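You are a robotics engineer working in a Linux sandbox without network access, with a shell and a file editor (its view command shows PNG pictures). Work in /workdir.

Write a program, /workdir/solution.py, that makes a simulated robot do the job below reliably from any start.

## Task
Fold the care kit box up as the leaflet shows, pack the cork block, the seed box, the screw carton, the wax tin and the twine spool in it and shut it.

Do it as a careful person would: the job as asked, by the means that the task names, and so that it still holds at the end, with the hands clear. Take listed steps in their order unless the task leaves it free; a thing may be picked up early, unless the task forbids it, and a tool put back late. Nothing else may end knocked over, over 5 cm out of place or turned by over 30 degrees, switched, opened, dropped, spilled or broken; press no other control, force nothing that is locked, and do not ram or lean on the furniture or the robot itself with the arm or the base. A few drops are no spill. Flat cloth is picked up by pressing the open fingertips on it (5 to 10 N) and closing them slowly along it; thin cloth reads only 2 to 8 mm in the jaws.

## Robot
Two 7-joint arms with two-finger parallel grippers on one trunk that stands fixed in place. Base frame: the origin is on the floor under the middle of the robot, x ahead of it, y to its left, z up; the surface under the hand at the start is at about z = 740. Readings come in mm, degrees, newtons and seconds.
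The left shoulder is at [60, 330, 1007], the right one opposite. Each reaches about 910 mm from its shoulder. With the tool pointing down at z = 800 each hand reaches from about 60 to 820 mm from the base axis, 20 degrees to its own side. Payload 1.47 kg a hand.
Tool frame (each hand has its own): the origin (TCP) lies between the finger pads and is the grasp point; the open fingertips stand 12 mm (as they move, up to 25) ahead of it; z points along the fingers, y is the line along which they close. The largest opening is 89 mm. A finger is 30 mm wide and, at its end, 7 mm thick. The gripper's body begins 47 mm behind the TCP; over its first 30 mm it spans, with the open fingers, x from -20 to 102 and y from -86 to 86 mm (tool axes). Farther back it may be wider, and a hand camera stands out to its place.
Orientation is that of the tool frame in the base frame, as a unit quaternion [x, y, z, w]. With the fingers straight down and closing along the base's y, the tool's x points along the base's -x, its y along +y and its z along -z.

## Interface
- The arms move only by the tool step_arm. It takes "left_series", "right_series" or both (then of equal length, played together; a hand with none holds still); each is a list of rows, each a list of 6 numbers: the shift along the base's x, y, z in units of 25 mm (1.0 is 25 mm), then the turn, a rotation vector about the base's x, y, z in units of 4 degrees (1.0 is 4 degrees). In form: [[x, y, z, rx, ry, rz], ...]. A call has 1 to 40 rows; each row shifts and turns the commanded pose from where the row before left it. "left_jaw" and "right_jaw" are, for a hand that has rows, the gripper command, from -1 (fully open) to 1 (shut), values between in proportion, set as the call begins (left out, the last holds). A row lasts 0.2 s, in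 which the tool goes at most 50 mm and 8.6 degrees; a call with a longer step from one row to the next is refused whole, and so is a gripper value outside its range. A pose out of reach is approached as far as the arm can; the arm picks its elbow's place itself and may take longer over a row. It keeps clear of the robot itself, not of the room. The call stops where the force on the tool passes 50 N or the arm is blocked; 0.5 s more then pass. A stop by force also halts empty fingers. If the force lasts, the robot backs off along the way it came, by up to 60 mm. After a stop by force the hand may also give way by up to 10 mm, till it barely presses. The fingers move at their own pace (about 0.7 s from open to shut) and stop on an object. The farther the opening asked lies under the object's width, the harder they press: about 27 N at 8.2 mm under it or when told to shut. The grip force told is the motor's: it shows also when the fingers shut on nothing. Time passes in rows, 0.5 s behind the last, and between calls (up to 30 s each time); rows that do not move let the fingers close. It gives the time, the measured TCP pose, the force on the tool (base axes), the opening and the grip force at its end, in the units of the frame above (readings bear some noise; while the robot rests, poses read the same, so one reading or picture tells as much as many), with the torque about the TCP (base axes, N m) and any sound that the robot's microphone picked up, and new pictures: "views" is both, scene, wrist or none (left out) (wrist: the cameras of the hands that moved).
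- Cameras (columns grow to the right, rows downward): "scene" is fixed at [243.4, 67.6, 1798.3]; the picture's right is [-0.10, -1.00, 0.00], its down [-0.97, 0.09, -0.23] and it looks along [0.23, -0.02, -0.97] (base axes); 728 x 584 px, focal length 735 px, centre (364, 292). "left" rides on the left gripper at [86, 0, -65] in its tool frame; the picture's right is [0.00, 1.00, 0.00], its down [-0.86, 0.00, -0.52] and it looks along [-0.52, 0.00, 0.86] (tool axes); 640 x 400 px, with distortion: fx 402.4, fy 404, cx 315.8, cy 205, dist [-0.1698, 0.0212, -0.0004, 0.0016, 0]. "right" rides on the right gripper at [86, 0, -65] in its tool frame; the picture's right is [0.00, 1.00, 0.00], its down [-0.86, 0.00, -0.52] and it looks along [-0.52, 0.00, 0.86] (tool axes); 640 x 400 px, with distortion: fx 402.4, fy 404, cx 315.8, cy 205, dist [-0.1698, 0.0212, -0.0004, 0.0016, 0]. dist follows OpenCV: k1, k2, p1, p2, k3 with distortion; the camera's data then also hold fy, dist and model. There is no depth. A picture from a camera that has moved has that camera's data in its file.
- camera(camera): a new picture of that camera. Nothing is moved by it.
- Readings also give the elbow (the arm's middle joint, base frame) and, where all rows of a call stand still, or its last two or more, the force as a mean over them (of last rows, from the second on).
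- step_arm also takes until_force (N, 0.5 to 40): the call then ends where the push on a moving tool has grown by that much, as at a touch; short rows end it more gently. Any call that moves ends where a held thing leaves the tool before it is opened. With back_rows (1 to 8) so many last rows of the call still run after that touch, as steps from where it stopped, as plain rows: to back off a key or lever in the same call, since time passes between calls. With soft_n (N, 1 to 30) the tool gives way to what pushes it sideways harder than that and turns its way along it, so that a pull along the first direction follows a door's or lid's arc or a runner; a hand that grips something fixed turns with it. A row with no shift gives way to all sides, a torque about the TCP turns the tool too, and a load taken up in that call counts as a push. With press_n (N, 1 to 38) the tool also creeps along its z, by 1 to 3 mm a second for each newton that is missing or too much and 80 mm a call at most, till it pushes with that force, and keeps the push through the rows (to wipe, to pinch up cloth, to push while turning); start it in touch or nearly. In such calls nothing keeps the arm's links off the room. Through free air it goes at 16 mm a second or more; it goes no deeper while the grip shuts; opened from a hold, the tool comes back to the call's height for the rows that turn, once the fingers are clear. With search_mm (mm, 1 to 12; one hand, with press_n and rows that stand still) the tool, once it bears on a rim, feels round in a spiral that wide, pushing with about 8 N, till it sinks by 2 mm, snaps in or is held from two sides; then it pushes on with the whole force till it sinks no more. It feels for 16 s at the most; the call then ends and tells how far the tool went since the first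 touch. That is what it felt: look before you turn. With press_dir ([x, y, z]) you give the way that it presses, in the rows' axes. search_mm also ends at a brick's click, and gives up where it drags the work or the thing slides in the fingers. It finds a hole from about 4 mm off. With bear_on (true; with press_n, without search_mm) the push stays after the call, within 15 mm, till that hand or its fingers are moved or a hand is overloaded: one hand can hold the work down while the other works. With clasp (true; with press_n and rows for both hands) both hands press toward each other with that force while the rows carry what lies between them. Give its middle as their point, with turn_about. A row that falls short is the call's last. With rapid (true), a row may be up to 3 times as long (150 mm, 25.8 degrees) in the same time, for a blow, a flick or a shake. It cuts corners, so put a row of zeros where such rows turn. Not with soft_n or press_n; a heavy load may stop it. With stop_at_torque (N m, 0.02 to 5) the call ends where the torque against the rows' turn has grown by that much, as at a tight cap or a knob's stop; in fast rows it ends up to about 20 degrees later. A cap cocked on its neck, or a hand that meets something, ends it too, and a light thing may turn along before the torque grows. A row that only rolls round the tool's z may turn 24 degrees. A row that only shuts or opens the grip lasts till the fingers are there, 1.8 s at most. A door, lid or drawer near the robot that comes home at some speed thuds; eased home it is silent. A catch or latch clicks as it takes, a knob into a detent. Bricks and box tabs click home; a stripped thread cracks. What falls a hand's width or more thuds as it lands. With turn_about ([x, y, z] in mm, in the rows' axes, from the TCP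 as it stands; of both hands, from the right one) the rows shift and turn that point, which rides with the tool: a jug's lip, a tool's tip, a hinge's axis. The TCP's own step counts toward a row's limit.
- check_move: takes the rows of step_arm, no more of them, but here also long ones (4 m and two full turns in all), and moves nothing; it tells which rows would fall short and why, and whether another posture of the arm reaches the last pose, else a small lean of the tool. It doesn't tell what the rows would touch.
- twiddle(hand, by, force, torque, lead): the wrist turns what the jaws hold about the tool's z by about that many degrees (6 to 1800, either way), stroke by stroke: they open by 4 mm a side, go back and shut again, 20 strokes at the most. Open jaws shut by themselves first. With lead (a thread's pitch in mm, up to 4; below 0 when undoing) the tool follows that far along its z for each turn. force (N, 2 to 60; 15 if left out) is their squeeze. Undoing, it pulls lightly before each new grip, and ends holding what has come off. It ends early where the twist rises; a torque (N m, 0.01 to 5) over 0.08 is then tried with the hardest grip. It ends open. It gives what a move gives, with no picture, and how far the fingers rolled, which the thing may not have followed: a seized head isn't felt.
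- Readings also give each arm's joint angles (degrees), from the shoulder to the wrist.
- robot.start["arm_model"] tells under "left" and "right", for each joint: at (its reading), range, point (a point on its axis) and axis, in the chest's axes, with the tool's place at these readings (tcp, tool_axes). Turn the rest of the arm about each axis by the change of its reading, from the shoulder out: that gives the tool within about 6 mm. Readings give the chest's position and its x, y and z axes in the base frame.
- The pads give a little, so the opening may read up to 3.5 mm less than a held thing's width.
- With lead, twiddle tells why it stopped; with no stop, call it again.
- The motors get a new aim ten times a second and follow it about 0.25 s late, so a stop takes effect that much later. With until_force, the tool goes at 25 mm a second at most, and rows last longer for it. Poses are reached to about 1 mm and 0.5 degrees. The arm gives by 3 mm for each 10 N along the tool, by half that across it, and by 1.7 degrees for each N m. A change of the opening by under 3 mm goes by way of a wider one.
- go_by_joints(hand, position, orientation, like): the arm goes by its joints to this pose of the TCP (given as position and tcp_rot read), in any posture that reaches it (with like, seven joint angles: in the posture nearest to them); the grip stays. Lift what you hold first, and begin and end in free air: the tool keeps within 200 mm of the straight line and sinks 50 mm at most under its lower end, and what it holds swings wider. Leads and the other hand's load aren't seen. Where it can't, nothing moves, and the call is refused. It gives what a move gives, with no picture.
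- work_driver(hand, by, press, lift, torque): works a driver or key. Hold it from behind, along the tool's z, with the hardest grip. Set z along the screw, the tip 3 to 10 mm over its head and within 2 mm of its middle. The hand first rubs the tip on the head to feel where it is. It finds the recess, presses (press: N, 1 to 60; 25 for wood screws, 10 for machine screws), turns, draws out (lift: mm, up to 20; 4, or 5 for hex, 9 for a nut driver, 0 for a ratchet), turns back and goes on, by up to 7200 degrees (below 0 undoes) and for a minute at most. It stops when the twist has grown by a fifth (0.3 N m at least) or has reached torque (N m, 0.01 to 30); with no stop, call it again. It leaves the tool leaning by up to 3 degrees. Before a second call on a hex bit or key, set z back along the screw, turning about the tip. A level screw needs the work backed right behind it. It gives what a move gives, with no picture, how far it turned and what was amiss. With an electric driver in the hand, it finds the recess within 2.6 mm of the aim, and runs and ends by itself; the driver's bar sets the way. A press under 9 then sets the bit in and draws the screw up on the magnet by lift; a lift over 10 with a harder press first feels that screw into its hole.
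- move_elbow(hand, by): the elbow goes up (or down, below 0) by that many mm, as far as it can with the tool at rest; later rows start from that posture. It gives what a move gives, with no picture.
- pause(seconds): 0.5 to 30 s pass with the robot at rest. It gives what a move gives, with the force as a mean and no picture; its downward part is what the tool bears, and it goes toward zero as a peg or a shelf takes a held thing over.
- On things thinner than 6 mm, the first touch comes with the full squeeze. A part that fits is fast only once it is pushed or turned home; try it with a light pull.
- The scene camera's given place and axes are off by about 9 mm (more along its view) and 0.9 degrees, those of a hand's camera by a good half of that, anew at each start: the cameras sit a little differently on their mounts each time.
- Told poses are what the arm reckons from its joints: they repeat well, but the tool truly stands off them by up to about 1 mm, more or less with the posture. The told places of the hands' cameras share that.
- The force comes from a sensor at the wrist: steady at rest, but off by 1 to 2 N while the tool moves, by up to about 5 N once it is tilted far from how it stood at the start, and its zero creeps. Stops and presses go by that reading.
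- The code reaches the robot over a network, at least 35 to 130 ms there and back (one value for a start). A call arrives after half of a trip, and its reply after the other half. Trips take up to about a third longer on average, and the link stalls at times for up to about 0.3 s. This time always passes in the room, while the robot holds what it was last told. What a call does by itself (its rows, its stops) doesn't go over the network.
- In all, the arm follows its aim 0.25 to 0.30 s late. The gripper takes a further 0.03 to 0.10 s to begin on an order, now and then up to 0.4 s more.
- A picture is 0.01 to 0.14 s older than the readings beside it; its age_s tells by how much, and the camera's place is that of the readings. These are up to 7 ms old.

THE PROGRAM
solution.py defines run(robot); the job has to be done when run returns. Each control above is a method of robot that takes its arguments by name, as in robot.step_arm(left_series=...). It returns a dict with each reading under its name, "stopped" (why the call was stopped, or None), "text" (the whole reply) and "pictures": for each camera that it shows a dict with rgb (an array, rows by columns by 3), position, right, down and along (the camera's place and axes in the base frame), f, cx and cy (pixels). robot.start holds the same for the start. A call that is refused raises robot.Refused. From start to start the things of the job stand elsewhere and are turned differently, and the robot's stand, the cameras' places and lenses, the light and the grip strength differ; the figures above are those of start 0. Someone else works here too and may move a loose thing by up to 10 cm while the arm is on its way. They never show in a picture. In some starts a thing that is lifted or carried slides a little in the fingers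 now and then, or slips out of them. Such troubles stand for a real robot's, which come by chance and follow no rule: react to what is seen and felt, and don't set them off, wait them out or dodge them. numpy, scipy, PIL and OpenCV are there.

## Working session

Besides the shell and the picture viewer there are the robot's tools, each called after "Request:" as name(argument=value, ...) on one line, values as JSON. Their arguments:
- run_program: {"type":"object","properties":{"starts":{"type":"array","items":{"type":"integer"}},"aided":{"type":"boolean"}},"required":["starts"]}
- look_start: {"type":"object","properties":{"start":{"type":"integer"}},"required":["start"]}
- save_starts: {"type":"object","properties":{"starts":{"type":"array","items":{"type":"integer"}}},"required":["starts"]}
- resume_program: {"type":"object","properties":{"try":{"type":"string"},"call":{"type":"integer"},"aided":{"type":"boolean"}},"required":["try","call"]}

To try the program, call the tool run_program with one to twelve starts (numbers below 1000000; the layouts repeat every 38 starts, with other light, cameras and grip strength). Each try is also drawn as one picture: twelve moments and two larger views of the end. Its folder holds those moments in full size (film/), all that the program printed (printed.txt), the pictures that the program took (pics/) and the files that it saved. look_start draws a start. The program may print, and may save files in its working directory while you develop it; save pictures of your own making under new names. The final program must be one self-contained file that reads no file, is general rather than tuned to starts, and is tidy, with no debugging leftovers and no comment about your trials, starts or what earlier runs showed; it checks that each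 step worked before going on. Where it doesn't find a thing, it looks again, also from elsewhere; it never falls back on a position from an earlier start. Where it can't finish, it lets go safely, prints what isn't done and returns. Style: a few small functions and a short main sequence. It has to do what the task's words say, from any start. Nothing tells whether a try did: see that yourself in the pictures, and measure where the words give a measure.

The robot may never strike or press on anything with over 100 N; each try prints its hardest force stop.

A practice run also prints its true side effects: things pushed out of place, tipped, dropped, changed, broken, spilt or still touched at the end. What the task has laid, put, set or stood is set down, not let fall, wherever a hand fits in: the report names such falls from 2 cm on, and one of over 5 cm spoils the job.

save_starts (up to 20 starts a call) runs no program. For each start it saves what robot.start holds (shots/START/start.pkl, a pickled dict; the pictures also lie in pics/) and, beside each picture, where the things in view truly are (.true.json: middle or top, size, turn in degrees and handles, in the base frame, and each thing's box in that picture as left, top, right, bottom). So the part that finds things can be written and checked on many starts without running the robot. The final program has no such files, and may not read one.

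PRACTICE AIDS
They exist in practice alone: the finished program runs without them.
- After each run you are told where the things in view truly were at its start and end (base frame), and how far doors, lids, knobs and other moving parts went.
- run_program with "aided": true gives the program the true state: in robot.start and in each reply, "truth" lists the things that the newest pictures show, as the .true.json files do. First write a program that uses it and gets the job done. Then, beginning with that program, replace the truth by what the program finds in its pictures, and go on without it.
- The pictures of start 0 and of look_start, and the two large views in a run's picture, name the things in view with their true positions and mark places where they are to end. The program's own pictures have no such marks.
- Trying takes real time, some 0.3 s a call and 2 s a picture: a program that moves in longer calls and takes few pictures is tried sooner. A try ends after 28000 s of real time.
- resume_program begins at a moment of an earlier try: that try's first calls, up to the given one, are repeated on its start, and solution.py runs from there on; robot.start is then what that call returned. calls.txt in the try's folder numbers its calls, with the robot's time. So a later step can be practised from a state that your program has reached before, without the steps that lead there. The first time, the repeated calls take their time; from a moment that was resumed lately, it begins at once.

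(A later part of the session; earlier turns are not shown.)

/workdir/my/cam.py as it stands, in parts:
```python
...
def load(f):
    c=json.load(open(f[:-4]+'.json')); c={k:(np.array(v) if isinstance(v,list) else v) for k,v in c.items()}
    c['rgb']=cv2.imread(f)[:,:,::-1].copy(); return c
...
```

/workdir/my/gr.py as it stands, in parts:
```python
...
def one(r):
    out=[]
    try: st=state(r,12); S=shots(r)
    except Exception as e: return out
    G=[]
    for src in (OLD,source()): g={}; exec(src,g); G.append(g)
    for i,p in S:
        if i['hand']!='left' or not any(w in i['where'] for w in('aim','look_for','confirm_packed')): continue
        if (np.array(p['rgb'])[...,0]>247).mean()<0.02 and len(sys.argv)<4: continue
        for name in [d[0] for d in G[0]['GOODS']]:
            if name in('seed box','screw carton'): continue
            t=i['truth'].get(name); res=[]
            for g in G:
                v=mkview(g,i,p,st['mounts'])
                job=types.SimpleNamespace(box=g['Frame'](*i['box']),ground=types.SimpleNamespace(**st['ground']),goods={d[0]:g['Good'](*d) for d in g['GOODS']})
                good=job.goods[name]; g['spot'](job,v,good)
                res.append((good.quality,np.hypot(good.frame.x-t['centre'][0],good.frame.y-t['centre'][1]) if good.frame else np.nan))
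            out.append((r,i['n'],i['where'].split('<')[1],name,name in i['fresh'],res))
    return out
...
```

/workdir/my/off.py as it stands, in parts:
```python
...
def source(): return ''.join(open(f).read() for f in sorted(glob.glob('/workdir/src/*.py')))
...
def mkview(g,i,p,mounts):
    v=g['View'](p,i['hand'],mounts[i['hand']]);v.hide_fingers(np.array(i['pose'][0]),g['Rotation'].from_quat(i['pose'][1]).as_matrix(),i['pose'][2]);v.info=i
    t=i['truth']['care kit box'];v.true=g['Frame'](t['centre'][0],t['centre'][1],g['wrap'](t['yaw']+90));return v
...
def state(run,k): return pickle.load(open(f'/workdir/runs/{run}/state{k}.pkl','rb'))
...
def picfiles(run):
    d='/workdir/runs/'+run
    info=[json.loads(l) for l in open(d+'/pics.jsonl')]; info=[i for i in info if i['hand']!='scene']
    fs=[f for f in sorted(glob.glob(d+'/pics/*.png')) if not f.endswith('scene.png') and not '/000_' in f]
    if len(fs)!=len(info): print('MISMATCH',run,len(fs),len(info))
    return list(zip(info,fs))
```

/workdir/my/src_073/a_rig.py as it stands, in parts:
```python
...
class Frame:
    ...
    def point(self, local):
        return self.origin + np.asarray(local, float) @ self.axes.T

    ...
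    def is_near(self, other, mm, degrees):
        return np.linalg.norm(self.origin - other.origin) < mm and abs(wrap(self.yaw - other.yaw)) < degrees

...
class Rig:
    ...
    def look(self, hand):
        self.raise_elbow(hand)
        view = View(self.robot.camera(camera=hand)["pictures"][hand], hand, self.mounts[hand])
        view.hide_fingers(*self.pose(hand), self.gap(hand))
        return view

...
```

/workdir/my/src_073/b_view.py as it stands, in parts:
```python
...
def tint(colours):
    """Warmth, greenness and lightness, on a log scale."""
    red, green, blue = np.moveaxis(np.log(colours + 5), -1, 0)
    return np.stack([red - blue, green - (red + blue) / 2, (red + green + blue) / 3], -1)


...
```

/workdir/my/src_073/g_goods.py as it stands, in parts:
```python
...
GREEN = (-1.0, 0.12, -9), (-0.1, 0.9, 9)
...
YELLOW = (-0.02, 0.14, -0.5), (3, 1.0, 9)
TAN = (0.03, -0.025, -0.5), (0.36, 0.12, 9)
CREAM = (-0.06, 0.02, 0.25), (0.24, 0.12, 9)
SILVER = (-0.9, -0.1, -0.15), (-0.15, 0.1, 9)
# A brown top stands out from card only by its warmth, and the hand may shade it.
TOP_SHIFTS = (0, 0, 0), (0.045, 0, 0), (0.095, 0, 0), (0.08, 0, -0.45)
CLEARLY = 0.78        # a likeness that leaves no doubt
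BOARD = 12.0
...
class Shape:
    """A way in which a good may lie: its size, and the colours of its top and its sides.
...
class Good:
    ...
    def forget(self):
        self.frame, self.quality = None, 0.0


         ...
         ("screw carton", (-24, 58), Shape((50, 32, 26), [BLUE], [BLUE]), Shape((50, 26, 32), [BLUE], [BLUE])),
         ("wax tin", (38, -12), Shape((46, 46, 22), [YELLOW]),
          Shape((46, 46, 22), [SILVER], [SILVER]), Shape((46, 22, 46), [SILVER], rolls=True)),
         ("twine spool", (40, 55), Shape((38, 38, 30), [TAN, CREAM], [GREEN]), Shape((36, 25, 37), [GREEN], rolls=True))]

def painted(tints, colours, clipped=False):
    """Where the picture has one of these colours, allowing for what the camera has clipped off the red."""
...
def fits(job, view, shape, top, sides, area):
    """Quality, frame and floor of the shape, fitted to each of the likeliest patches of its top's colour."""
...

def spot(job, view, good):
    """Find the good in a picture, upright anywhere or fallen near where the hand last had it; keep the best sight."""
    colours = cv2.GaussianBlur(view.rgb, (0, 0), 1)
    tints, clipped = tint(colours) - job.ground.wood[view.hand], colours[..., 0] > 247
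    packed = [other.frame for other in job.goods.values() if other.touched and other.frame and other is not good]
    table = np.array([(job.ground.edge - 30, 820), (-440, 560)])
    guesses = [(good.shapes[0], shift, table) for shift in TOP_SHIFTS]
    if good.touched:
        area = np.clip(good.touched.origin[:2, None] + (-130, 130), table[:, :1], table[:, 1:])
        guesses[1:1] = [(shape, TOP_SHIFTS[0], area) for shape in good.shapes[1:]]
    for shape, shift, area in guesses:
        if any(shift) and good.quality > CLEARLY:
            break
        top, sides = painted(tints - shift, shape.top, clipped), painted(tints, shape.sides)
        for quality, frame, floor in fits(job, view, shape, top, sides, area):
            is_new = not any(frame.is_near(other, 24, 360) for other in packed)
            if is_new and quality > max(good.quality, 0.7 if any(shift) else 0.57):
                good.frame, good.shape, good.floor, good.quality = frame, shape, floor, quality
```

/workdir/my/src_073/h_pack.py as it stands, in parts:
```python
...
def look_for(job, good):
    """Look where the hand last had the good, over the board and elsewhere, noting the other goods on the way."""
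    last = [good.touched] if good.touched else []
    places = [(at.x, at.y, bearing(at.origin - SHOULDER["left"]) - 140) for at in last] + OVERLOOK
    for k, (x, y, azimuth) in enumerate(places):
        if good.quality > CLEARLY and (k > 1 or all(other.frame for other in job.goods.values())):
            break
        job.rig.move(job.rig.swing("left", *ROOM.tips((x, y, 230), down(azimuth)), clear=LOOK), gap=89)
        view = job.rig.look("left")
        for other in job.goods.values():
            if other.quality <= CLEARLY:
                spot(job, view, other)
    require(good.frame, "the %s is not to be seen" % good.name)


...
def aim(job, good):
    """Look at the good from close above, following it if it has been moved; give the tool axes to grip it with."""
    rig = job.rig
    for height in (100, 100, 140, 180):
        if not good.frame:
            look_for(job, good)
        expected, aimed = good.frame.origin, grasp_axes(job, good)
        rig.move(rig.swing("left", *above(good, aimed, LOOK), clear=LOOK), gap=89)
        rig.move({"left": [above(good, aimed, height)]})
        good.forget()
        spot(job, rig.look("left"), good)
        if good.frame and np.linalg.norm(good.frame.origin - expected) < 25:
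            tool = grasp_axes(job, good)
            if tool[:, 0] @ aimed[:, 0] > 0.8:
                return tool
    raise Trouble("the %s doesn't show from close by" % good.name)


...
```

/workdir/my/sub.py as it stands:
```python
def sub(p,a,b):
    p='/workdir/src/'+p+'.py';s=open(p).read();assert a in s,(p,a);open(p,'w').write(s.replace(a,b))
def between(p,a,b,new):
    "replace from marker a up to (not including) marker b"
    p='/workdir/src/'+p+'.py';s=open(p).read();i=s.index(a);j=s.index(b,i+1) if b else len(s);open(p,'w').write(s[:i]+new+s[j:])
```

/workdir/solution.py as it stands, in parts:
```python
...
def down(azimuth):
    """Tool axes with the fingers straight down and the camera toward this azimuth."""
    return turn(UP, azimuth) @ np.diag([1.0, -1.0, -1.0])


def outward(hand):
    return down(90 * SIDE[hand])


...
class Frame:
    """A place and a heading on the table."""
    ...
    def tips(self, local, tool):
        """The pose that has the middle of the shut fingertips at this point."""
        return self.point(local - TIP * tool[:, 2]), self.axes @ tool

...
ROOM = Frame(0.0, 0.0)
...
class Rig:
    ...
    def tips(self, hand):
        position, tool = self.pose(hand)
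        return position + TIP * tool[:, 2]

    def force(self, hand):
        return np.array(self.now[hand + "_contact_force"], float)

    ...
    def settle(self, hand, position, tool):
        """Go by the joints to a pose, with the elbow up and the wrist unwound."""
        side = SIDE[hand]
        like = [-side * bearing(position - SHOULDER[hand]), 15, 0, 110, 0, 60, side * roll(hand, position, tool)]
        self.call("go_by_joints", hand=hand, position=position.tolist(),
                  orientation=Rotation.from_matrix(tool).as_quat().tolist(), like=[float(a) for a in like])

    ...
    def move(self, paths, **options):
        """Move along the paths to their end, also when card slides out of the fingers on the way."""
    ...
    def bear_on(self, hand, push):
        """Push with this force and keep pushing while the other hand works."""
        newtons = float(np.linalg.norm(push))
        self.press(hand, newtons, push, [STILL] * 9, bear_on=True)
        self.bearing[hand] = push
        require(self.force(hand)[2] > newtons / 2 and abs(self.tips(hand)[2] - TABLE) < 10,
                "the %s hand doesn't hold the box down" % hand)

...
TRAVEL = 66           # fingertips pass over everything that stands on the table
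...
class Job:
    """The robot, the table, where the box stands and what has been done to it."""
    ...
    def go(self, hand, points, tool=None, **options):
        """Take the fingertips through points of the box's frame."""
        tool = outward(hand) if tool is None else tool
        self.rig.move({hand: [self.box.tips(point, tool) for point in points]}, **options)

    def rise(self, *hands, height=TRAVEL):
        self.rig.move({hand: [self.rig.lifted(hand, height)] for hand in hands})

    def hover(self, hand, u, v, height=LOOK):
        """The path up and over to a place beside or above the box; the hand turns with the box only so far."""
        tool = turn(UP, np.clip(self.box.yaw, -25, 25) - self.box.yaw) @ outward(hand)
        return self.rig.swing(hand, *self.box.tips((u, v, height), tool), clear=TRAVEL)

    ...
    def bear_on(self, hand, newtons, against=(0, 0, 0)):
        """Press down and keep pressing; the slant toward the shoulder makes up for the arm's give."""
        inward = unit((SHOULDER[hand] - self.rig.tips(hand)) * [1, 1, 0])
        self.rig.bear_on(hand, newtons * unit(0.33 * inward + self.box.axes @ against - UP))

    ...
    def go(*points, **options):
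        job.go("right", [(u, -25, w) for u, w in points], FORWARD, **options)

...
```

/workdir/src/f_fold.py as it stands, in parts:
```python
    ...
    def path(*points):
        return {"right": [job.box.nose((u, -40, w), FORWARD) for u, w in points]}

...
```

View /workdir/pics/t.png

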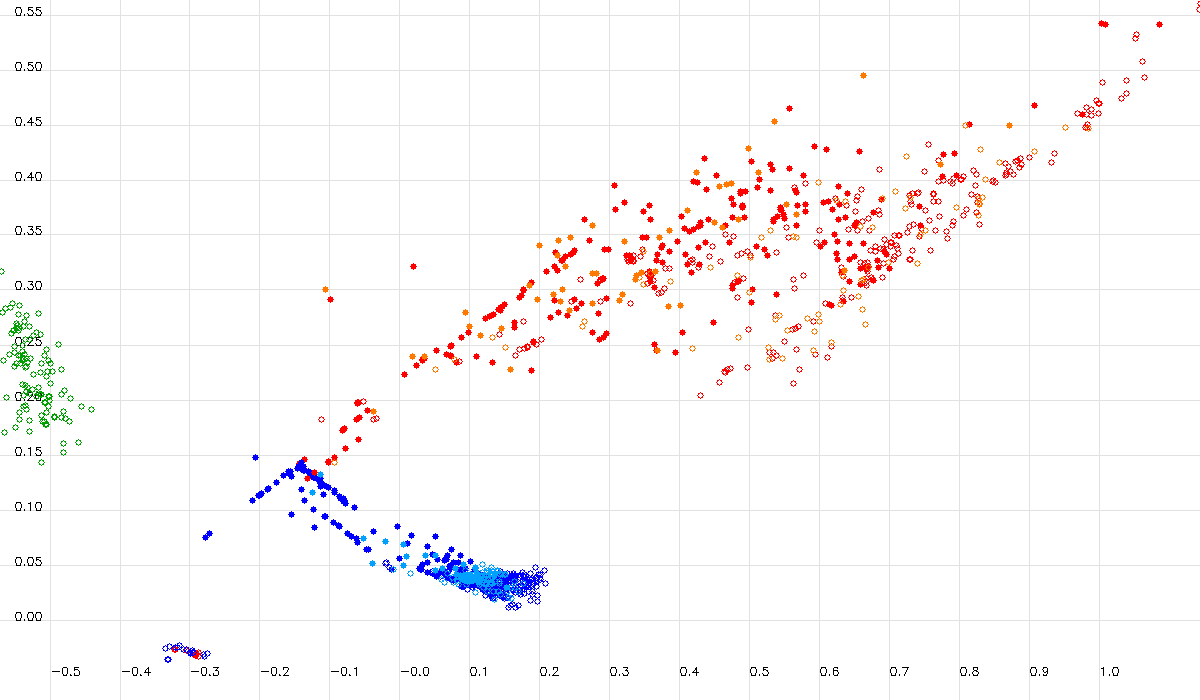

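```bash
cd /workdir; mkdir -p my/src_075; cp src/*.py my/src_075/; cat my/sub.py; python3 - <<'E'
import sys; sys.path.insert(0,'my')
from sub import *
sub('src/g_goods.py','''SILVER = (''','''GLARE = (-0.38, 0.05, 0.25), (0.0, 0.4, 9)
SILVER = (''')
sub('src/g_goods.py','Shape((46, 46, 22), [YELLOW]),','Shape((46, 46, 22), [YELLOW, GLARE]),')
sub('src/g_goods.py','[TAN, CREAM], [GREEN])','[TAN, CREAM, GLARE], [GREEN])')
sub('src/g_goods.py','painted(tints, shape.sides)','painted(tints, shape.sides or [GREEN])')
E
sed -i 's/st=state(r,12); S=shots(r)/st=state(r,12); S=[(i,cam.load(f)) for i,f in picfiles(r) if i["hand"]=="left" and any(w in i["where"] for w in("aim","look_for","confirm_packed"))]/; s/if name in(.seed box.,.screw carton.): continue/if name not in("wax tin","twine spool"): continue/' my/gr.py
time python3 my/gr.py src_075 '07[35]*' 2>&1 | cut -c1-160 | head -60
```

```text
def sub(p,a,b):
    p='/workdir/src/'+p+'.py';s=open(p).read();assert a in s,(p,a);open(p,'w').write(s.replace(a,b))
def between(p,a,b,new):
    "replace from marker a up to (not including) marker b"
    p='/workdir/src/'+p+'.py';s=open(p).read();i=s.index(a);j=s.index(b,i+1) if b else len(s);open(p,'w').write(s[:i]+new+s[j:])
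('twine spool', 'false', 'false') 1
('twine spool', 'miss', 'miss') 51
('twine spool', 'ok', 'ok') 42
('wax tin', 'false', 'false') 1
('wax tin', 'miss', 'miss') 71
('wax tin', 'ok', 'ok') 22Traceback (most recent call last):
  File "<stdin>", line 3, in <module>
  File "/workdir/my/sub.py", line 2, in sub
    p='/workdir/src/'+p+'.py';s=open(p).read();assert a in s,(p,a);open(p,'w').write(s.replace(a,b))
                                ~~~~^^^
FileNotFoundError: [Errno 2] No such file or directory: '/workdir/src/src/g_goods.py.py'

real	0m47.513s
user	1m8.313s
sys	0m4.936s
```

```bash
cd /workdir; python3 - <<'E'
import sys; sys.path.insert(0,'my')
from sub import *
sub('g_goods','''SILVER = (''','''GLARE = (-0.38, 0.05, 0.25), (0.0, 0.4, 9)
SILVER = (''')
sub('g_goods','Shape((46, 46, 22), [YELLOW]),','Shape((46, 46, 22), [YELLOW, GLARE]),')
sub('g_goods','[TAN, CREAM], [GREEN])','[TAN, CREAM, GLARE], [GREEN])')
sub('g_goods','painted(tints, shape.sides)','painted(tints, shape.sides or [GREEN])')
E
time python3 my/gr.py src_075 '07[35]*' 2>&1 | cut -c1-160 | head -60
```

```text
('twine spool', 'false', 'ok') 1
('twine spool', 'miss', 'miss') 50
('twine spool', 'miss', 'ok') 1
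('twine spool', 'ok', 'ok') 42
('wax tin', 'false', 'ok') 1
('wax tin', 'miss', 'FALSE') 14
('wax tin', 'miss', 'false') 35
('wax tin', 'miss', 'miss') 11
('wax tin', 'miss', 'ok') 11
('wax tin', 'ok', 'ok') 22
('073_start133', 331, 'confirm_packed', 'wax tin', True) [[0.0, nan], [0.67, 277.28]]
('073_start231', 268, 'aim', 'wax tin', True) [[0.0, nan], [0.93, 95.46]]
('073_start79', 257, 'aim', 'wax tin', True) [[0.0, nan], [0.93, 93.09]]
('073_start79', 269, 'confirm_packed', 'wax tin', True) [[0.0, nan], [0.59, 470.01]]
('073_start79', 288, 'confirm_packed', 'wax tin', True) [[0.0, nan], [0.66, 368.33]]
('073_start79', 307, 'confirm_packed', 'wax tin', True) [[0.0, nan], [0.57, 410.35]]
('073_start92', 334, 'aim', 'wax tin', True) [[0.0, nan], [0.93, 94.52]]
('073_start92', 348, 'aim', 'wax tin', True) [[0.0, nan], [0.93, 93.41]]
('073_start92', 362, 'aim', 'wax tin', True) [[0.0, nan], [0.96, 100.77]]
('073_start92', 388, 'confirm_packed', 'wax tin', True) [[0.0, nan], [0.64, 395.9]]
('073_start92', 407, 'confirm_packed', 'wax tin', True) [[0.0, nan], [0.64, 388.85]]
('075_start51', 329, 'look_for', 'wax tin', True) [[0.0, nan], [0.77, 441.94]]
('075_start51', 335, 'aim', 'wax tin', True) [[0.0, nan], [0.95, 93.69]]
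('075_start51', 347, 'confirm_packed', 'wax tin', True) [[0.0, nan], [0.74, 448.23]]
('075_start51', 366, 'confirm_packed', 'wax tin', True) [[0.0, nan], [0.66, 411.57]]
('075_start51', 392, 'look_for', 'wax tin', True) [[0.0, nan], [0.7, 438.23]]
('075_start51', 396, 'look_for', 'wax tin', True) [[0.0, nan], [0.65, 429.09]]
('075_start51', 398, 'look_for', 'wax tin', True) [[0.0, nan], [0.86, 95.75]]
('075_start51', 400, 'look_for', 'wax tin', True) [[0.0, nan], [0.69, 426.15]]
('075_start51', 408, 'look_for', 'wax tin', True) [[0.0, nan], [0.7, 429.61]]
('075_start51', 412, 'look_for', 'wax tin', True) [[0.0, nan], [0.71, 424.51]]
('075_start51', 414, 'look_for', 'wax tin', True) [[0.0, nan], [0.86, 95.75]]
('075_start51', 416, 'look_for', 'wax tin', True) [[0.0, nan], [0.73, 441.08]]
('075_start51', 424, 'look_for', 'wax tin', True) [[0.0, nan], [0.76, 435.32]]
('075_start51', 428, 'look_for', 'wax tin', True) [[0.0, nan], [0.72, 426.13]]
('075_start51', 430, 'look_for', 'wax tin', True) [[0.0, nan], [0.9, 95.75]]
('075_start51', 432, 'look_for', 'wax tin', True) [[0.0, nan], [0.71, 429.52]]
('075_start51', 440, 'look_for', 'wax tin', True) [[0.0, nan], [0.75, 444.54]]
('075_start51', 444, 'look_for', 'wax tin', True) [[0.0, nan], [0.61, 399.65]]
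('075_start51', 446, 'look_for', 'wax tin', True) [[0.0, nan], [0.91, 96.66]]
('075_start51', 449, 'look_for', 'wax tin', True) [[0.0, nan], [0.72, 443.68]]
('075_start51', 458, 'look_for', 'wax tin', True) [[0.0, nan], [0.73, 444.89]]
('075_start51', 463, 'look_for', 'wax tin', True) [[0.0, nan], [0.77, 423.64]]
('075_start51', 465, 'look_for', 'wax tin', True) [[0.0, nan], [0.95, 96.66]]
('075_start51', 467, 'look_for', 'wax tin', True) [[0.0, nan], [0.75, 439.98]]
('075_start51', 475, 'look_for', 'wax tin', True) [[0.0, nan], [0.77, 445.53]]
('075_start51', 479, 'look_for', 'wax tin', True) [[0.0, nan], [0.7, 421.85]]
('075_start51', 481, 'look_for', 'wax tin', True) [[0.0, nan], [0.94, 95.75]]
('075_start51', 484, 'look_for', 'wax tin', True) [[0.0, nan], [0.71, 428.36]]
('075_start51', 498, 'look_for', 'wax tin', True) [[0.0, nan], [0.66, 424.89]]
('075_start51', 500, 'look_for', 'wax tin', True) [[0.0, nan], [0.93, 95.96]]
('075_start51', 503, 'look_for', 'wax tin', True) [[0.0, nan], [0.73, 440.32]]
('075_start51', 512, 'look_for', 'wax tin', True) [[0.0, nan], [0.7, 432.67]]
('075_start51', 517, 'look_for', 'wax tin', True) [[0.0, nan], [0.68, 420.7]]
('075_start51', 519, 'look_for', 'wax tin', True) [[0.0, nan], [0.91, 96.42]]
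('075_start51', 521, 'look_for', 'wax tin', True) [[0.0, nan], [0.7, 432.75]]
('075_start57', 343, 'confirm_packed', 'wax tin', True) [[0.0, nan], [0.61, 190.13]]
('075_start57', 362, 'confirm_packed', 'wax tin', True) [[0.0, nan], [0.6, 194.37]]
('075_start57', 380, 'look_for', 'wax tin', True) [[0.0, nan], [0.77, 78.1]]
real	0m43.438s
user	0m59.582s
sys	0m3.516s
```

```bash
cd /workdir; cp my/src_075/g_goods.py src/; python3 - <<'E'
import sys; sys.path.insert(0,'my')
from sub import *
between('g_goods','# A brown top stands','CLEARLY =','''# A brown top stands out from card only by its warmth, the hand may shade it, and a light top may glare.
# With each shift of the top's colour goes the least likeness that counts.
TOP_SHIFTS = {(0.045, 0, 0): 0.7, (0.095, 0, 0): 0.7, (0.08, 0, -0.45): 0.7, (-0.2, -0.055, 0.7): 0.76}
''')
between('g_goods','def spot(',None,'''def spot(job, view, good):
    """Find the good in a picture, upright anywhere or fallen near where the hand last had it; keep the best sight."""
    colours = cv2.GaussianBlur(view.rgb, (0, 0), 1)
    tints, clipped = tint(colours) - job.ground.wood[view.hand], colours[..., 0] > 247
    others = [other for other in job.goods.values() if other.frame and other is not good]
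    table = np.array([(job.ground.edge - 30, 820), (-440, 560)])
    guesses = [(good.shapes[0], (0, 0, 0), table)]
    if good.touched:
        area = np.clip(good.touched.origin[:2, None] + (-130, 130), table[:, :1], table[:, 1:])
        guesses += [(shape, (0, 0, 0), area) for shape in good.shapes[1:]]
    for shape, shift, area in guesses + [(good.shapes[0], shift, table) for shift in TOP_SHIFTS]:
        if any(shift) and good.quality > CLEARLY:
            break
        top, sides = painted(tints - shift, shape.top, clipped), painted(tints, shape.sides)
        for quality, frame, floor in fits(job, view, shape, top, sides, area):
            is_taken = any(frame.is_near(other.frame, 24, 360) for other in others if other.touched or any(shift))
            if not is_taken and quality > max(good.quality, TOP_SHIFTS.get(shift, 0.57)):
                good.frame, good.shape, good.floor, good.quality = frame, shape, floor, quality


def note_goods(job):
    """Look with the left hand for all goods that are in doubt; the spool comes first, as in glare it is like the tin."""
    view = job.rig.look("left")
    for good in reversed(job.goods.values()):
        if good.quality <= CLEARLY:
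            spot(job, view, good)
''')
sub('h_pack','''        view = job.rig.look("left")
        for other in job.goods.values():
            if other.quality <= CLEARLY:
                spot(job, view, other)
''','''        note_goods(job)
''')
sub('h_pack','''        good.forget()
        spot(job, rig.look("left"), good)
        if good.frame and np''','''        good.forget()
        note_goods(job)
        if good.frame and np''')
E
cat > my/gr2.py <<'E'
"all goods noted afresh in recorded pictures: old against new source"
import sys; sys.path.insert(0,'/workdir/my')
from off import *
import types,warnings; warnings.simplefilter('ignore')
OLD=''.join(open(f).read() for f in sorted(glob.glob('/workdir/my/%s/*.py'%sys.argv[1])))
def one(r):
    out=[]
    try: st=state(r,14); S=[(i,cam.load(f)) for i,f in picfiles(r) if i["hand"]=="left" and any(w in i["where"] for w in("aim","look_for"))][:16]
    except Exception as e: return out
    G=[]
    for src in (OLD,source()): g={}; exec(src,g); G.append(g)
    for i,p in S:
        J=[]
        for g in G:
            v=mkview(g,i,p,st['mounts'])
            job=types.SimpleNamespace(box=g['Frame'](*i['box']),ground=types.SimpleNamespace(**st['ground']),goods={d[0]:g['Good'](*d) for d in g['GOODS']})
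            for good in reversed(job.goods.values()): g['spot'](job,v,good)
            J.append(job)
        for name in J[0].goods:
            t=i['truth'].get(name)
            res=[(good.quality,np.hypot(good.frame.x-t['centre'][0],good.frame.y-t['centre'][1]) if good.frame else np.nan) for good in (j.goods[name] for j in J)]
            out.append((r,i['n'],i['where'].split('<')[1],name,name in i['fresh'],res))
    return out
if __name__=='__main__':
    from multiprocessing import Pool
    runs=sorted(os.path.basename(d) for d in glob.glob('/workdir/runs/'+sys.argv[2]))
    R=sum(Pool(2).map(one,runs,1),[]); pickle.dump(R,open('/tmp/gr.pkl','wb'))
    kind=lambda q,e:'miss' if q==0 else 'ok' if e<8 else 'FALSE' if q>.78 else 'false'
    import collections
    C=collections.Counter((x[3],kind(*x[5][0]),kind(*x[5][1])) for x in R)
    print('; '.join('%s %s>%s %d'%(*k,C[k]) for k in sorted(C)))
    for x in R:
        a,b=kind(*x[5][0]),kind(*x[5][1])
        if a!=b and b!='ok' or b=='FALSE': print(x[:5],np.array(x[5]).round(2).tolist())
E
time python3 my/gr2.py src_075 '07[35]*' 2>&1 | cut -c1-1060 | head -40
```

```text
cork block miss>miss 67; cork block ok>ok 40; screw carton FALSE>FALSE 1; screw carton false>false 5; screw carton miss>miss 44; screw carton ok>ok 57; seed box false>false 2; seed box miss>miss 52; seed box ok>ok 53; twine spool false>false 1; twine spool false>ok 1; twine spool miss>miss 47; twine spool miss>ok 1; twine spool ok>ok 57; wax tin false>ok 1; wax tin miss>miss 56; wax tin miss>ok 10; wax tin ok>ok 40
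('075_start51', 400, 'look_for', 'screw carton', True) [[0.88, 8.25], [0.88, 8.25]]
real	1m32.145s
user	2m47.332s
sys	0m8.014s
```

```bash
cd /workdir; sed -n '/==== step 6/,/==== step 8/p' runs/075_start62/log.txt | cut -c1-230 | head -70
```

```text
==== step 6 creasing the front wall after call 114 t 199.2 11:53:19
115 t202 ease_off<pin<crease_front_wall L [-2.  72.7  3. ] F[0.2 1.3 2.3] g0.0
116 t204 pin<crease_front_wall L [47.  71.5 65.2] F[-0.3 -0.2  0.2] g0.0 R [  -1.3 -135.2  146.7] F[ 0.2 -0.6  0.1] g0.0
117 t205 locate<confirm<pin R [   0.3 -134.9  145.3] F[ 0.3 -0.4 -0.1] g0.0
118 look<locate<confirm PIC right box 491.0 -256.0 3.0 lbe=83 ls=78 lfe=84 rs=81 rbe=85 rfe=81
   recognise True err [-0.2  0.1 -0.8] agree 0.95 was off [ 0.2  0.4 -0.9]
119 t206 pin<crease_front_wall L [48.3 72.3  7.9] F[-0.3 -0.1 -1. ] g0.0
120 t210 press<bear_on<bear_on L [47.  73.3  3.4] F[-0.1 -0.2  0.9] g0.0 !! stopped in row 9 (left hand): the arm was blocked; the commanded pose is now the measured one
TROUBLE Trouble('stopped in row 9 (left hand): the arm was blocked; the commanded pose is now the measured one') press<bear_on<bear_on<pin<crease_front_wall
121 t211 let_go<let_go R [  -0.2 -134.7  195.7] F[ 0.2 -0.4 -0.3] g0.0
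122 t214 let_go<let_go L [ 47.6  73.4 195.1] F[-0.1  0.  -0.2] g0.0
123 t215 pin<crease_front_wall L [48.  72.3 66. ] F[ 0.   0.1 -0.5] g0.0 R [   0.8 -134.9  145.2] F[ 0.2 -0.4 -0.1] g0.0
124 t216 locate<confirm<pin R [   0.3 -135.8  146.5] F[ 0.3 -0.4  0. ] g0.0
125 look<locate<confirm PIC right box 491.0 -256.0 3.0 lbe=83 ls=78 lfe=84 rs=81 rbe=85 rfe=81
   recognise True err [-0.8 -0.  -0.8] agree 0.93 was off [-0.2  0.1 -0.8]
126 t218 pin<crease_front_wall L [48.2 71.8  8.9] F[0.2 0.2 0.4] g0.0
127 t221 press<bear_on<bear_on L [45.4 72.7  3.3] F[-1.2  0.1  1.4] g0.0 !! stopped in row 9 (left hand): the arm was blocked; the commanded pose is now the measured one
TROUBLE Trouble('stopped in row 9 (left hand): the arm was blocked; the commanded pose is now the measured one') press<bear_on<bear_on<pin<crease_front_wall
128 t222 let_go<let_go R [   0.1 -135.5  196.1] F[ 0.2 -0.3 -0.2] g0.0
129 t225 let_go<let_go L [ 46.5  73.4 195.3] F[-0.  -0.3  0.2] g0.0
130 t227 pin<crease_front_wall L [48.3 71.6 66.5] F[ 0.1 -0.3  0. ] g0.0 R [   0.3 -135.1  146.3] F[ 0.3 -0.3  0.3] g0.0
131 t228 locate<confirm<pin R [  -0.1 -135.   146. ] F[ 0.5 -0.1 -0.1] g0.0
132 look<locate<confirm PIC right box 491.0 -256.0 3.0 lbe=83 ls=78 lfe=84 rs=81 rbe=85 rfe=81
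   recognise True err [-1.3  0.1 -0.9] agree 0.93 was off [-0.8 -0.  -0.8]
133 t229 pin<crease_front_wall L [47.9 72.2  8.1] F[ 0.1 -0.3 -0.2] g0.0
134 t232 press<bear_on<bear_on L [46.  73.7  3.1] F[-0.6  0.2  1.3] g0.0 !! stopped in row 9 (left hand): the arm was blocked; the commanded pose is now the measured one
TROUBLE Trouble('stopped in row 9 (left hand): the arm was blocked; the commanded pose is now the measured one') press<bear_on<bear_on<pin<crease_front_wall
135 t234 let_go<let_go R [   0.5 -135.2  195.9] F[ 0.5 -0.4 -0.3] g0.0
136 t236 let_go<let_go L [ 47.   73.4 194. ] F[-0.1 -0.5 -1.2] g0.0
137 t239 pin<crease_front_wall L [48.4 71.9 68.4] F[-0.1 -0.2 -0.1] g0.0 R [  -0.3 -134.6  145.9] F[ 0.2 -0.4  0.1] g0.0
138 t240 locate<confirm<pin R [  -0.3 -134.6  145.9] F[ 0.3 -0.4 -0.1] g0.0
139 look<locate<confirm PIC right box 490.0 -255.0 3.0 lbe=83 ls=78 lfe=84 rs=81 rbe=85 rfe=81
   recognise True err [-0.5 -1.1 -0.9] agree 0.98 was off [-0.3 -1.  -0.9]
140 t241 pin<crease_front_wall L [48.  72.4  8.2] F[-0.2  0.2 -0.5] g0.0
141 t244 press<bear_on<bear_on L [45.5 73.2  2.5] F[ 3.1  0.2 35.4] g0.0
142 t245 locate<confirm<pin R [  -0.7 -135.2  146.4] F[-0.1 -0.6  0.1] g0.0
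143 look<locate<confirm PIC right box 490.0 -255.0 3.0 lbe=83 ls=78 lfe=84 rs=81 rbe=85
   recognise True err [-0.6 -0.9 -0.9] agree 0.95 was off [-0.5 -1.1 -0.9]
   shows True 17/17
144 t248 crease_front_wall R [-183.9  -25.4   95.4] F[ 0.3 -0.2  0.2] g0.0
145 t249 pry_up<pry_up<crease_front_wall R [-183.3  -24.2   18.3] F[ 0.3 -0.4  0.1] g0.0
146 t252 pry_up<pry_up<crease_front_wall R [-183.9  -25.4   -7.2] F[ 0.2 -0.5  0.1] g0.0
147 t256 press<pry_up<pry_up R [-166.1  -26.3   36.4] F[-7.  -3.4  1. ] g0.0
148 t260 crease_front_wall R [-86.1 -24.   35.2] F[-0.5 -0.6  2.4] g0.0
149 t262 crease_front_wall R [-139.4  -25.2   88.6] F[ 0.3 -0.5  0. ] g0.0
150 t266 locate<crease_front_wall R [  -0.9 -134.7  146.9] F[ 0.1 -0.3  0.1] g0.0
151 look<locate<crease_front_wall PIC right box 491.0 -256.0 3.0 lbe=83 ls=78 lfe=84 rs=81 rbe=84 fw=2
   recognise True err [-0.1 -0.2 -0.2] agree 0.97 was off [-1.5  0.2 -0.9]
   shows True 5/5
   shows False 3/17
==== step 7 locking the front wall after call 151 t 265.8 11:55:32
152 t267 ease_off<pin<raise_front_wall L [44.7 72.9  3. ] F[ 1.  -0.3  4. ] g0.0
153 t269 pin<raise_front_wall<lock_front_wall L [46.4 72.3 60. ] F[-0.3  0.1 -0.2] g0.0 R [  59.4 -130.1  146.8] F[ 0.1 -0.3 -0.2] g0.0
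154 t270 locate<confirm<pin R [  59.2 -130.2  146.4] F[ 0.3 -0.7  0. ] g0.0
155 look<locate<confirm PIC right box 491.0 -256.0 3.0 lbe=83 ls=78 lfe=84 rbe=84 rs=81 fw=2
   recognise True err [-0.5  0.3 -0.1] agree 0.94 was off [-0.1 -0.2 -0.2]
156 t273 pin<raise_front_wall<lock_front_wall L [48.  72.6  9.1] F[-0.3  0.  -0.3] g0.0
157 t275 press<bear_on<bear_on L [46.1 74.3  2.6] F[ 3.6  0.5 34.4] g0.0
158 t277 locate<confirm<pin R [  60.1 -129.7  144.9] F[ 0.2 -0.8  0.2] g0.0
159 look<locate<confirm PIC right box 491.0 -256.0 3.0 lbe=83 ls=78 lfe=84 rbe=84 rs=81 fw=2
   recognise True err [-0.7  0.1 -0. ] agree 0.96 was off [-0.5  0.3 -0.1]
160 t279 raise_front_wall<lock_front_wall R [-100.9  -54.     1.9] F[ 0.2 -0.6  0. ] g89.0
161 t281 raise_front_wall<lock_front_wall R [-93.2 -53.5  -1. ] F[-0.5 -1.5  1.6] g64.0
   shows True 5/5
162 t285 press<raise_front_wall<lock_front_wall R [-67.8 -55.5  25.6] F[-8.2 -4.3  2.7] g65.9
163 t286 raise_front_wall<lock_front_wall R [-58.2 -54.6  31.5] F[-8.  -5.1  6.6] g66.6
164 t288 raise_front_wall<lock_front_wall R [-43.2 -52.2   3.8] F[-4.1 -1.3  0.7] g65.3
165 t290 raise_front_wall<lock_front_wall R [-44.9 -52.5  -2. ] F[-3.   0.8  1.8] g64.6
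166 t292 press<bear_on<bear_on R [-41.7 -53.   -5.1] F[-0.3  0.7 20.3] g67.8
167 t293 ease_off<locate<roll_inner_wall L [46.  74.7  3.1] F[ 1.1 -0.7  3.2] g0.0
```

```bash
cd /workdir; grep -l "was blocked" runs/0[567]*/log.txt; grep -h "was blocked" runs/0[567]*/log.txt | grep -v TROUBLE | cut -c1-150; python3 - <<'E'
import sys; sys.path.insert(0,'my')
from off import *
g={}; exec(source(),g)
out=[]
for d in sorted(glob.glob('runs/0[67]*')):
    r=os.path.basename(d)
    for k,spot,lean in((6,(48,72,3),0),(7,(180,48,3),0),(11,(180,25,3),20)):
        try: st=state(r,k+1 if k>7 else k)
        except: continue
        B=g['Frame'](*st['box'])
        if k==6: out.append((round(np.linalg.norm((B.point(spot)-g['SHOULDER']['left'])[:2])),r,round(B.x),round(B.y)))
out.sort(); print(out[-16:])
E
sed -n 118,122p runs/075_start62/calls.txt | cut -c1-400
```

```text
runs/064_start16/log.txt
runs/067_start27/log.txt
runs/067_start55/log.txt
runs/075_start62/log.txt
654 t1209 let_go<let_go R [ 50.1 -82.7  69.8] F[ 0.8 -0.3  0.4] g0.0 !! stopped in row 1 (right hand): the arm was blocked (hand on the other arm); th
411 t819 swing_lid_over<shut_lid R [58.1  1.2 98.3] F[ 0.2 -0.8  1.4] g0.0 !! stopped in row 31 (right hand): the arm was blocked; the commanded pose 
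420 t858 swing_lid_over<shut_lid R [58.1  0.9 97.8] F[ 0.  -1.   1.4] g0.0 !! stopped in row 31 (right hand): the arm was blocked; the commanded pose 
429 t896 swing_lid_over<shut_lid R [58.2  1.8 98.6] F[ 0.7 -1.   1.6] g0.0 !! stopped in row 31 (right hand): the arm was blocked; the commanded pose 
439 t936 swing_lid_over<shut_lid R [57.4  1.5 98.9] F[ 0.4 -1.2  1.7] g0.0 !! stopped in row 31 (right hand): the arm was blocked; the commanded pose 
448 t973 swing_lid_over<shut_lid R [58.1  0.5 98.2] F[ 0.9 -1.3  1.9] g0.0 !! stopped in row 31 (right hand): the arm was blocked; the commanded pose 
418 t840 swing_lid_over<shut_lid R [57.6  2.3 97.8] F[2.  0.5 0.4] g0.0 !! stopped in row 31 (right hand): the arm was blocked; the commanded pose is 
120 t210 press<bear_on<bear_on L [47.  73.3  3.4] F[-0.1 -0.2  0.9] g0.0 !! stopped in row 9 (left hand): the arm was blocked; the commanded pose is n
127 t221 press<bear_on<bear_on L [45.4 72.7  3.3] F[-1.2  0.1  1.4] g0.0 !! stopped in row 9 (left hand): the arm was blocked; the commanded pose is n
134 t232 press<bear_on<bear_on L [46.  73.7  3.1] F[-0.6  0.2  1.3] g0.0 !! stopped in row 9 (left hand): the arm was blocked; the commanded pose is n
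210 t370 press<bear_on<bear_on L [179.4  47.9   4.7] F[-1.1  0.6  3.1] g0.0 !! stopped in row 9 (left hand): the arm was blocked; the commanded pose i
217 t381 press<bear_on<bear_on L [179.5  48.9   4.5] F[-1.1  0.1  2.7] g0.0 !! stopped in row 9 (left hand): the arm was blocked; the commanded pose i
224 t393 press<bear_on<bear_on L [179.4  48.7   4.9] F[-0.8  0.5  2. ] g0.0 !! stopped in row 9 (left hand): the arm was blocked; the commanded pose i
231 t405 press<bear_on<bear_on L [179.7  48.9   4.6] F[-0.3 -0.3  0.1] g0.0 !! stopped in row 9 (left hand): the arm was blocked; the commanded pose i
[(656, '067_start26', 470, -212), (659, '065_start45', 476, -208), (661, '073_start231', 470, -219), (663, '062_start6', 470, -225), (665, '073_start133', 479, -220), (667, '062_start3', 477, -221), (667, '065_start41', 477, -221), (667, '073_start79', 476, -221), (670, '064_start18', 464, -239), (670, '064_start19', 478, -229), (670, '064_start8', 479, -224), (679, '064_start12', 467, -243), (679, '075_start57', 490, -228), (684, '075_start46', 485, -236), (687, '065_start24', 475, -254), (699, '075_start62', 491, -256)]
118 204.8 s camera
119 206.5 s step_arm
120 209.5 s step_arm
121 210.7 s step_arm
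122 213.5 s step_arm
```

```bash
cd /workdir; python3 - <<'E'
import pickle,glob,numpy as np
np.set_printoptions(precision=1,suppress=True,linewidth=200)
A=[]
for d in sorted(glob.glob('shots/*/start.pkl')):
    s=pickle.load(open(d,'rb')); A.append(s['chest position']+list(np.array(s['chest axes']).ravel()))
A=np.array(A); print(A.min(0),A.max(0))
print([k for k in s]); 
for j in s['arm_model']['left']['joints']: print(j)
print({k:v for k,v in s['arm_model']['left'].items() if k!='joints'})
E
sed -n '/==== step 8/,/==== step 12/p' runs/075_start62/log.txt | grep -E "bear_on|PIC|step" | cut -c1-150 | head -40
```

```text
[  -0.3   -0.2 1006.8    1.    -0.     0.     0.     1.     0.     0.     0.     1. ] [   0.2    0.2 1007.4    1.     0.     0.     0.     1.     0.     0.     0.     1. ]
['stopped', 'text', 't', 'left_position', 'left_tcp_rot', 'left_contact_force', 'left_wrist_torque', 'left_finger_gap', 'left_grip_force', 'left_joint angles', 'left_elbow', 'right_position', 'right_tcp_rot', 'right_contact_force', 'right_wrist_torque', 'right_finger_gap', 'right_grip_force', 'right_joint angles', 'right_elbow', 'chest position', 'chest axes', 'pictures', 'arm_model']
==== step 8 squaring the left back ear after call 183 t 319.3 11:57:26
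192 look<locate<slide_tray PIC right box 402.0 -229.0 0.0 rs=89 rbe=84 ls=89 rfe=90 lfe=90 wt=82 lbe=83 iw=97 fw=89
195 look<locate<confirm PIC left box 402.0 -229.0 0.0 rbe=84 lbe=83 rs=89 ls=89
197 t345 press<bear_on<bear_on R [179.1 -47.6   2.4] F[-8.9 -2.  40. ] g0.0
199 look<locate<confirm PIC left box 402.0 -229.0 0.0 rbe=84 lbe=83 rs=89 ls=89
204 look<locate<square_ear PIC left box 403.0 -229.0 0.0 rbe=84 lbe=95 rs=89 ls=89
==== step 9 squaring the right back ear after call 204 t 359.0 11:58:35
208 look<locate<confirm PIC right box 402.0 -229.0 0.0 lbe=94 rbe=84 ls=89 rs=89
210 t370 press<bear_on<bear_on L [179.4  47.9   4.7] F[-1.1  0.6  3.1] g0.0 !! stopped in row 9 (left hand): the arm was blocked; the commanded pose i
TROUBLE Trouble('stopped in row 9 (left hand): the arm was blocked; the commanded pose is now the measured one') press<bear_on<bear_on<pin<square_ear
215 look<locate<confirm PIC right box 402.0 -229.0 0.0 lbe=94 rbe=84 ls=89 rs=89
217 t381 press<bear_on<bear_on L [179.5  48.9   4.5] F[-1.1  0.1  2.7] g0.0 !! stopped in row 9 (left hand): the arm was blocked; the commanded pose i
TROUBLE Trouble('stopped in row 9 (left hand): the arm was blocked; the commanded pose is now the measured one') press<bear_on<bear_on<pin<square_ear
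222 look<locate<confirm PIC right box 402.0 -229.0 0.0 lbe=94 rbe=84 ls=89 rs=89
224 t393 press<bear_on<bear_on L [179.4  48.7   4.9] F[-0.8  0.5  2. ] g0.0 !! stopped in row 9 (left hand): the arm was blocked; the commanded pose i
TROUBLE Trouble('stopped in row 9 (left hand): the arm was blocked; the commanded pose is now the measured one') press<bear_on<bear_on<pin<square_ear
229 look<locate<confirm PIC right box 403.0 -229.0 0.0 lbe=94 rbe=84 ls=89 rs=89
231 t405 press<bear_on<bear_on L [179.7  48.9   4.6] F[-0.3 -0.3  0.1] g0.0 !! stopped in row 9 (left hand): the arm was blocked; the commanded pose i
TROUBLE Trouble('stopped in row 9 (left hand): the arm was blocked; the commanded pose is now the measured one') press<bear_on<bear_on<pin<square_ear
236 look<locate<confirm PIC right box 403.0 -229.0 0.0 lbe=94 rbe=84 ls=89 rs=89
238 t416 press<bear_on<bear_on L [179.4  49.    4. ] F[-4.1  2.8 37. ] g0.0
240 look<locate<confirm PIC right box 403.0 -229.0 0.0 lbe=94 rbe=84 ls=89 rs=89
245 look<locate<square_ear PIC right box 403.0 -229.0 0.0 lbe=94 rbe=94 ls=89 rs=89
==== step 10 folding the right wing after call 245 t 428.8 12:00:23
249 look<locate<confirm PIC right box 402.0 -229.0 0.0 lbe=94 rbe=94 ls=89 rs=89
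251 t438 press<bear_on<bear_on L [179.1  48.2   3.4] F[-6.2 10.7 37.8] g0.0
253 look<locate<confirm PIC right box 402.0 -229.0 0.0 lbe=94 rbe=94 ls=89 rs=89
262 look<locate<fold_wing PIC right box 403.0 -230.0 0.0 llw=1 lbe=94 rlw=88 rbe=94 ls=89 rs=89
==== step 11 folding the flap after call 262 t 462.1 12:01:13
266 look<locate<confirm PIC right box 402.0 -229.0 0.0 llw=1 lbe=94 rlw=88 rbe=94 ls=89 rs=89
268 t471 press<bear_on<bear_on L [179.8  25.6   3.2] F[-11.8   6.9  37.5] g0.0
270 look<locate<confirm PIC right box 403.0 -230.0 0.0 llw=1 lbe=94 rlw=88 rbe=94 ls=89 rs=89
272 look<look_from_behind<fold_flap PIC right box 403.0 -230.0 0.0 llw=1 lbe=94 rlw=88 rbe=94 ls=89 rs=89
281 look<locate<fold_flap PIC right box 403.0 -229.0 0.0 llw=1 lf=49 lbe=94 rlw=88 rbe=94 ls=89 rs=89
283 look<look_from_behind<fold_flap PIC right box 403.0 -229.0 0.0 llw=1 lf=49 lbe=94 rlw=88 rbe=94 ls=89 rs=89
==== step 12 folding the left wing after call 283 t 499.6 12:02:27Traceback (most recent call last):
  File "<stdin>", line 8, in <module>
KeyError: 'joints'
```

```bash
cd /workdir; cat > my/x_pin.py <<'E'
def run(robot):
    global REACH
    np.set_printoptions(precision=1, suppress=True, linewidth=200)
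    job = Job(robot); rig = job.rig
    rig.settle("right", *ROOM.tips((400, -200, 275), down(180)))
    rig.settle("left", *ROOM.tips((420, 200, 275), down(180)))
    job.box = Frame(402, -229)
    rig.move(job.hover("right", 150, -135))
    for R in (700, 690, 675, 700):
        REACH = R
        for spot in ((180, 48), (135, 47), (180, 48)):
            rig.move(job.hover("left", *spot, TRAVEL), gap=0)
            job.go("left", [(*spot, TRAVEL), (*spot, 8.5)], outward("left"), mm=20)
            j0 = np.array(rig.now["left_joint angles"]); t0 = rig.now["t"]
            try: job.bear_on("left", 35); ok = "ok"
            except Trouble as e: ok = "BLOCKED"
            print(R, spot, ok, "%.1f" % (rig.now["t"] - t0), rig.force("left"), j0, np.array(rig.now["left_joint angles"]), np.array(rig.now["left_elbow"]))
            job.rise("left", height=196)
E
cat src/*.py my/x_pin.py > solution.py; python3 - <<'E'
import pickle
s=pickle.load(open('/workdir/shots/4/start.pkl','rb'))
print(s['arm_model']['left'])
E
```

```text
{'at': [89.09, -29.98, -66.07, 121.86, -28.52, 73.42, -144.91], 'range': [[-175.0, 175.0], [-116.0, 118.0], [-175.0, 175.0], [-3.0, 181.0], [-175.0, 175.0], [-95.0, 178.0], [-175.0, 175.0]], 'point': [[60.0, 330.0, 0.0], [60.0, 330.0, 0.0], [57.7, 476.4, 253.8], [106.0, 458.7, 264.4], [412.0, 289.5, 232.1], [412.0, 289.5, 232.1], [474.3, 246.0, 135.1]], 'axis': [[0.0, 0.0, -1.0], [0.9999, 0.0158, 0.0], [0.0079, -0.4996, -0.8662], [0.393, 0.7981, -0.4567], [-0.7852, 0.5498, 0.285], [0.5738, 0.819, 0.0011], [-0.0009, -0.0008, 1.0]], 'slides': [False, False, False, False, False, False, False], 'tcp': [474.4, 246.1, -14.7], 'tool_axes': [[-1.0, -0.0012, -0.0009], [-0.0012, 1.0, 0.0008], [0.0009, 0.0008, -1.0]]}
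```

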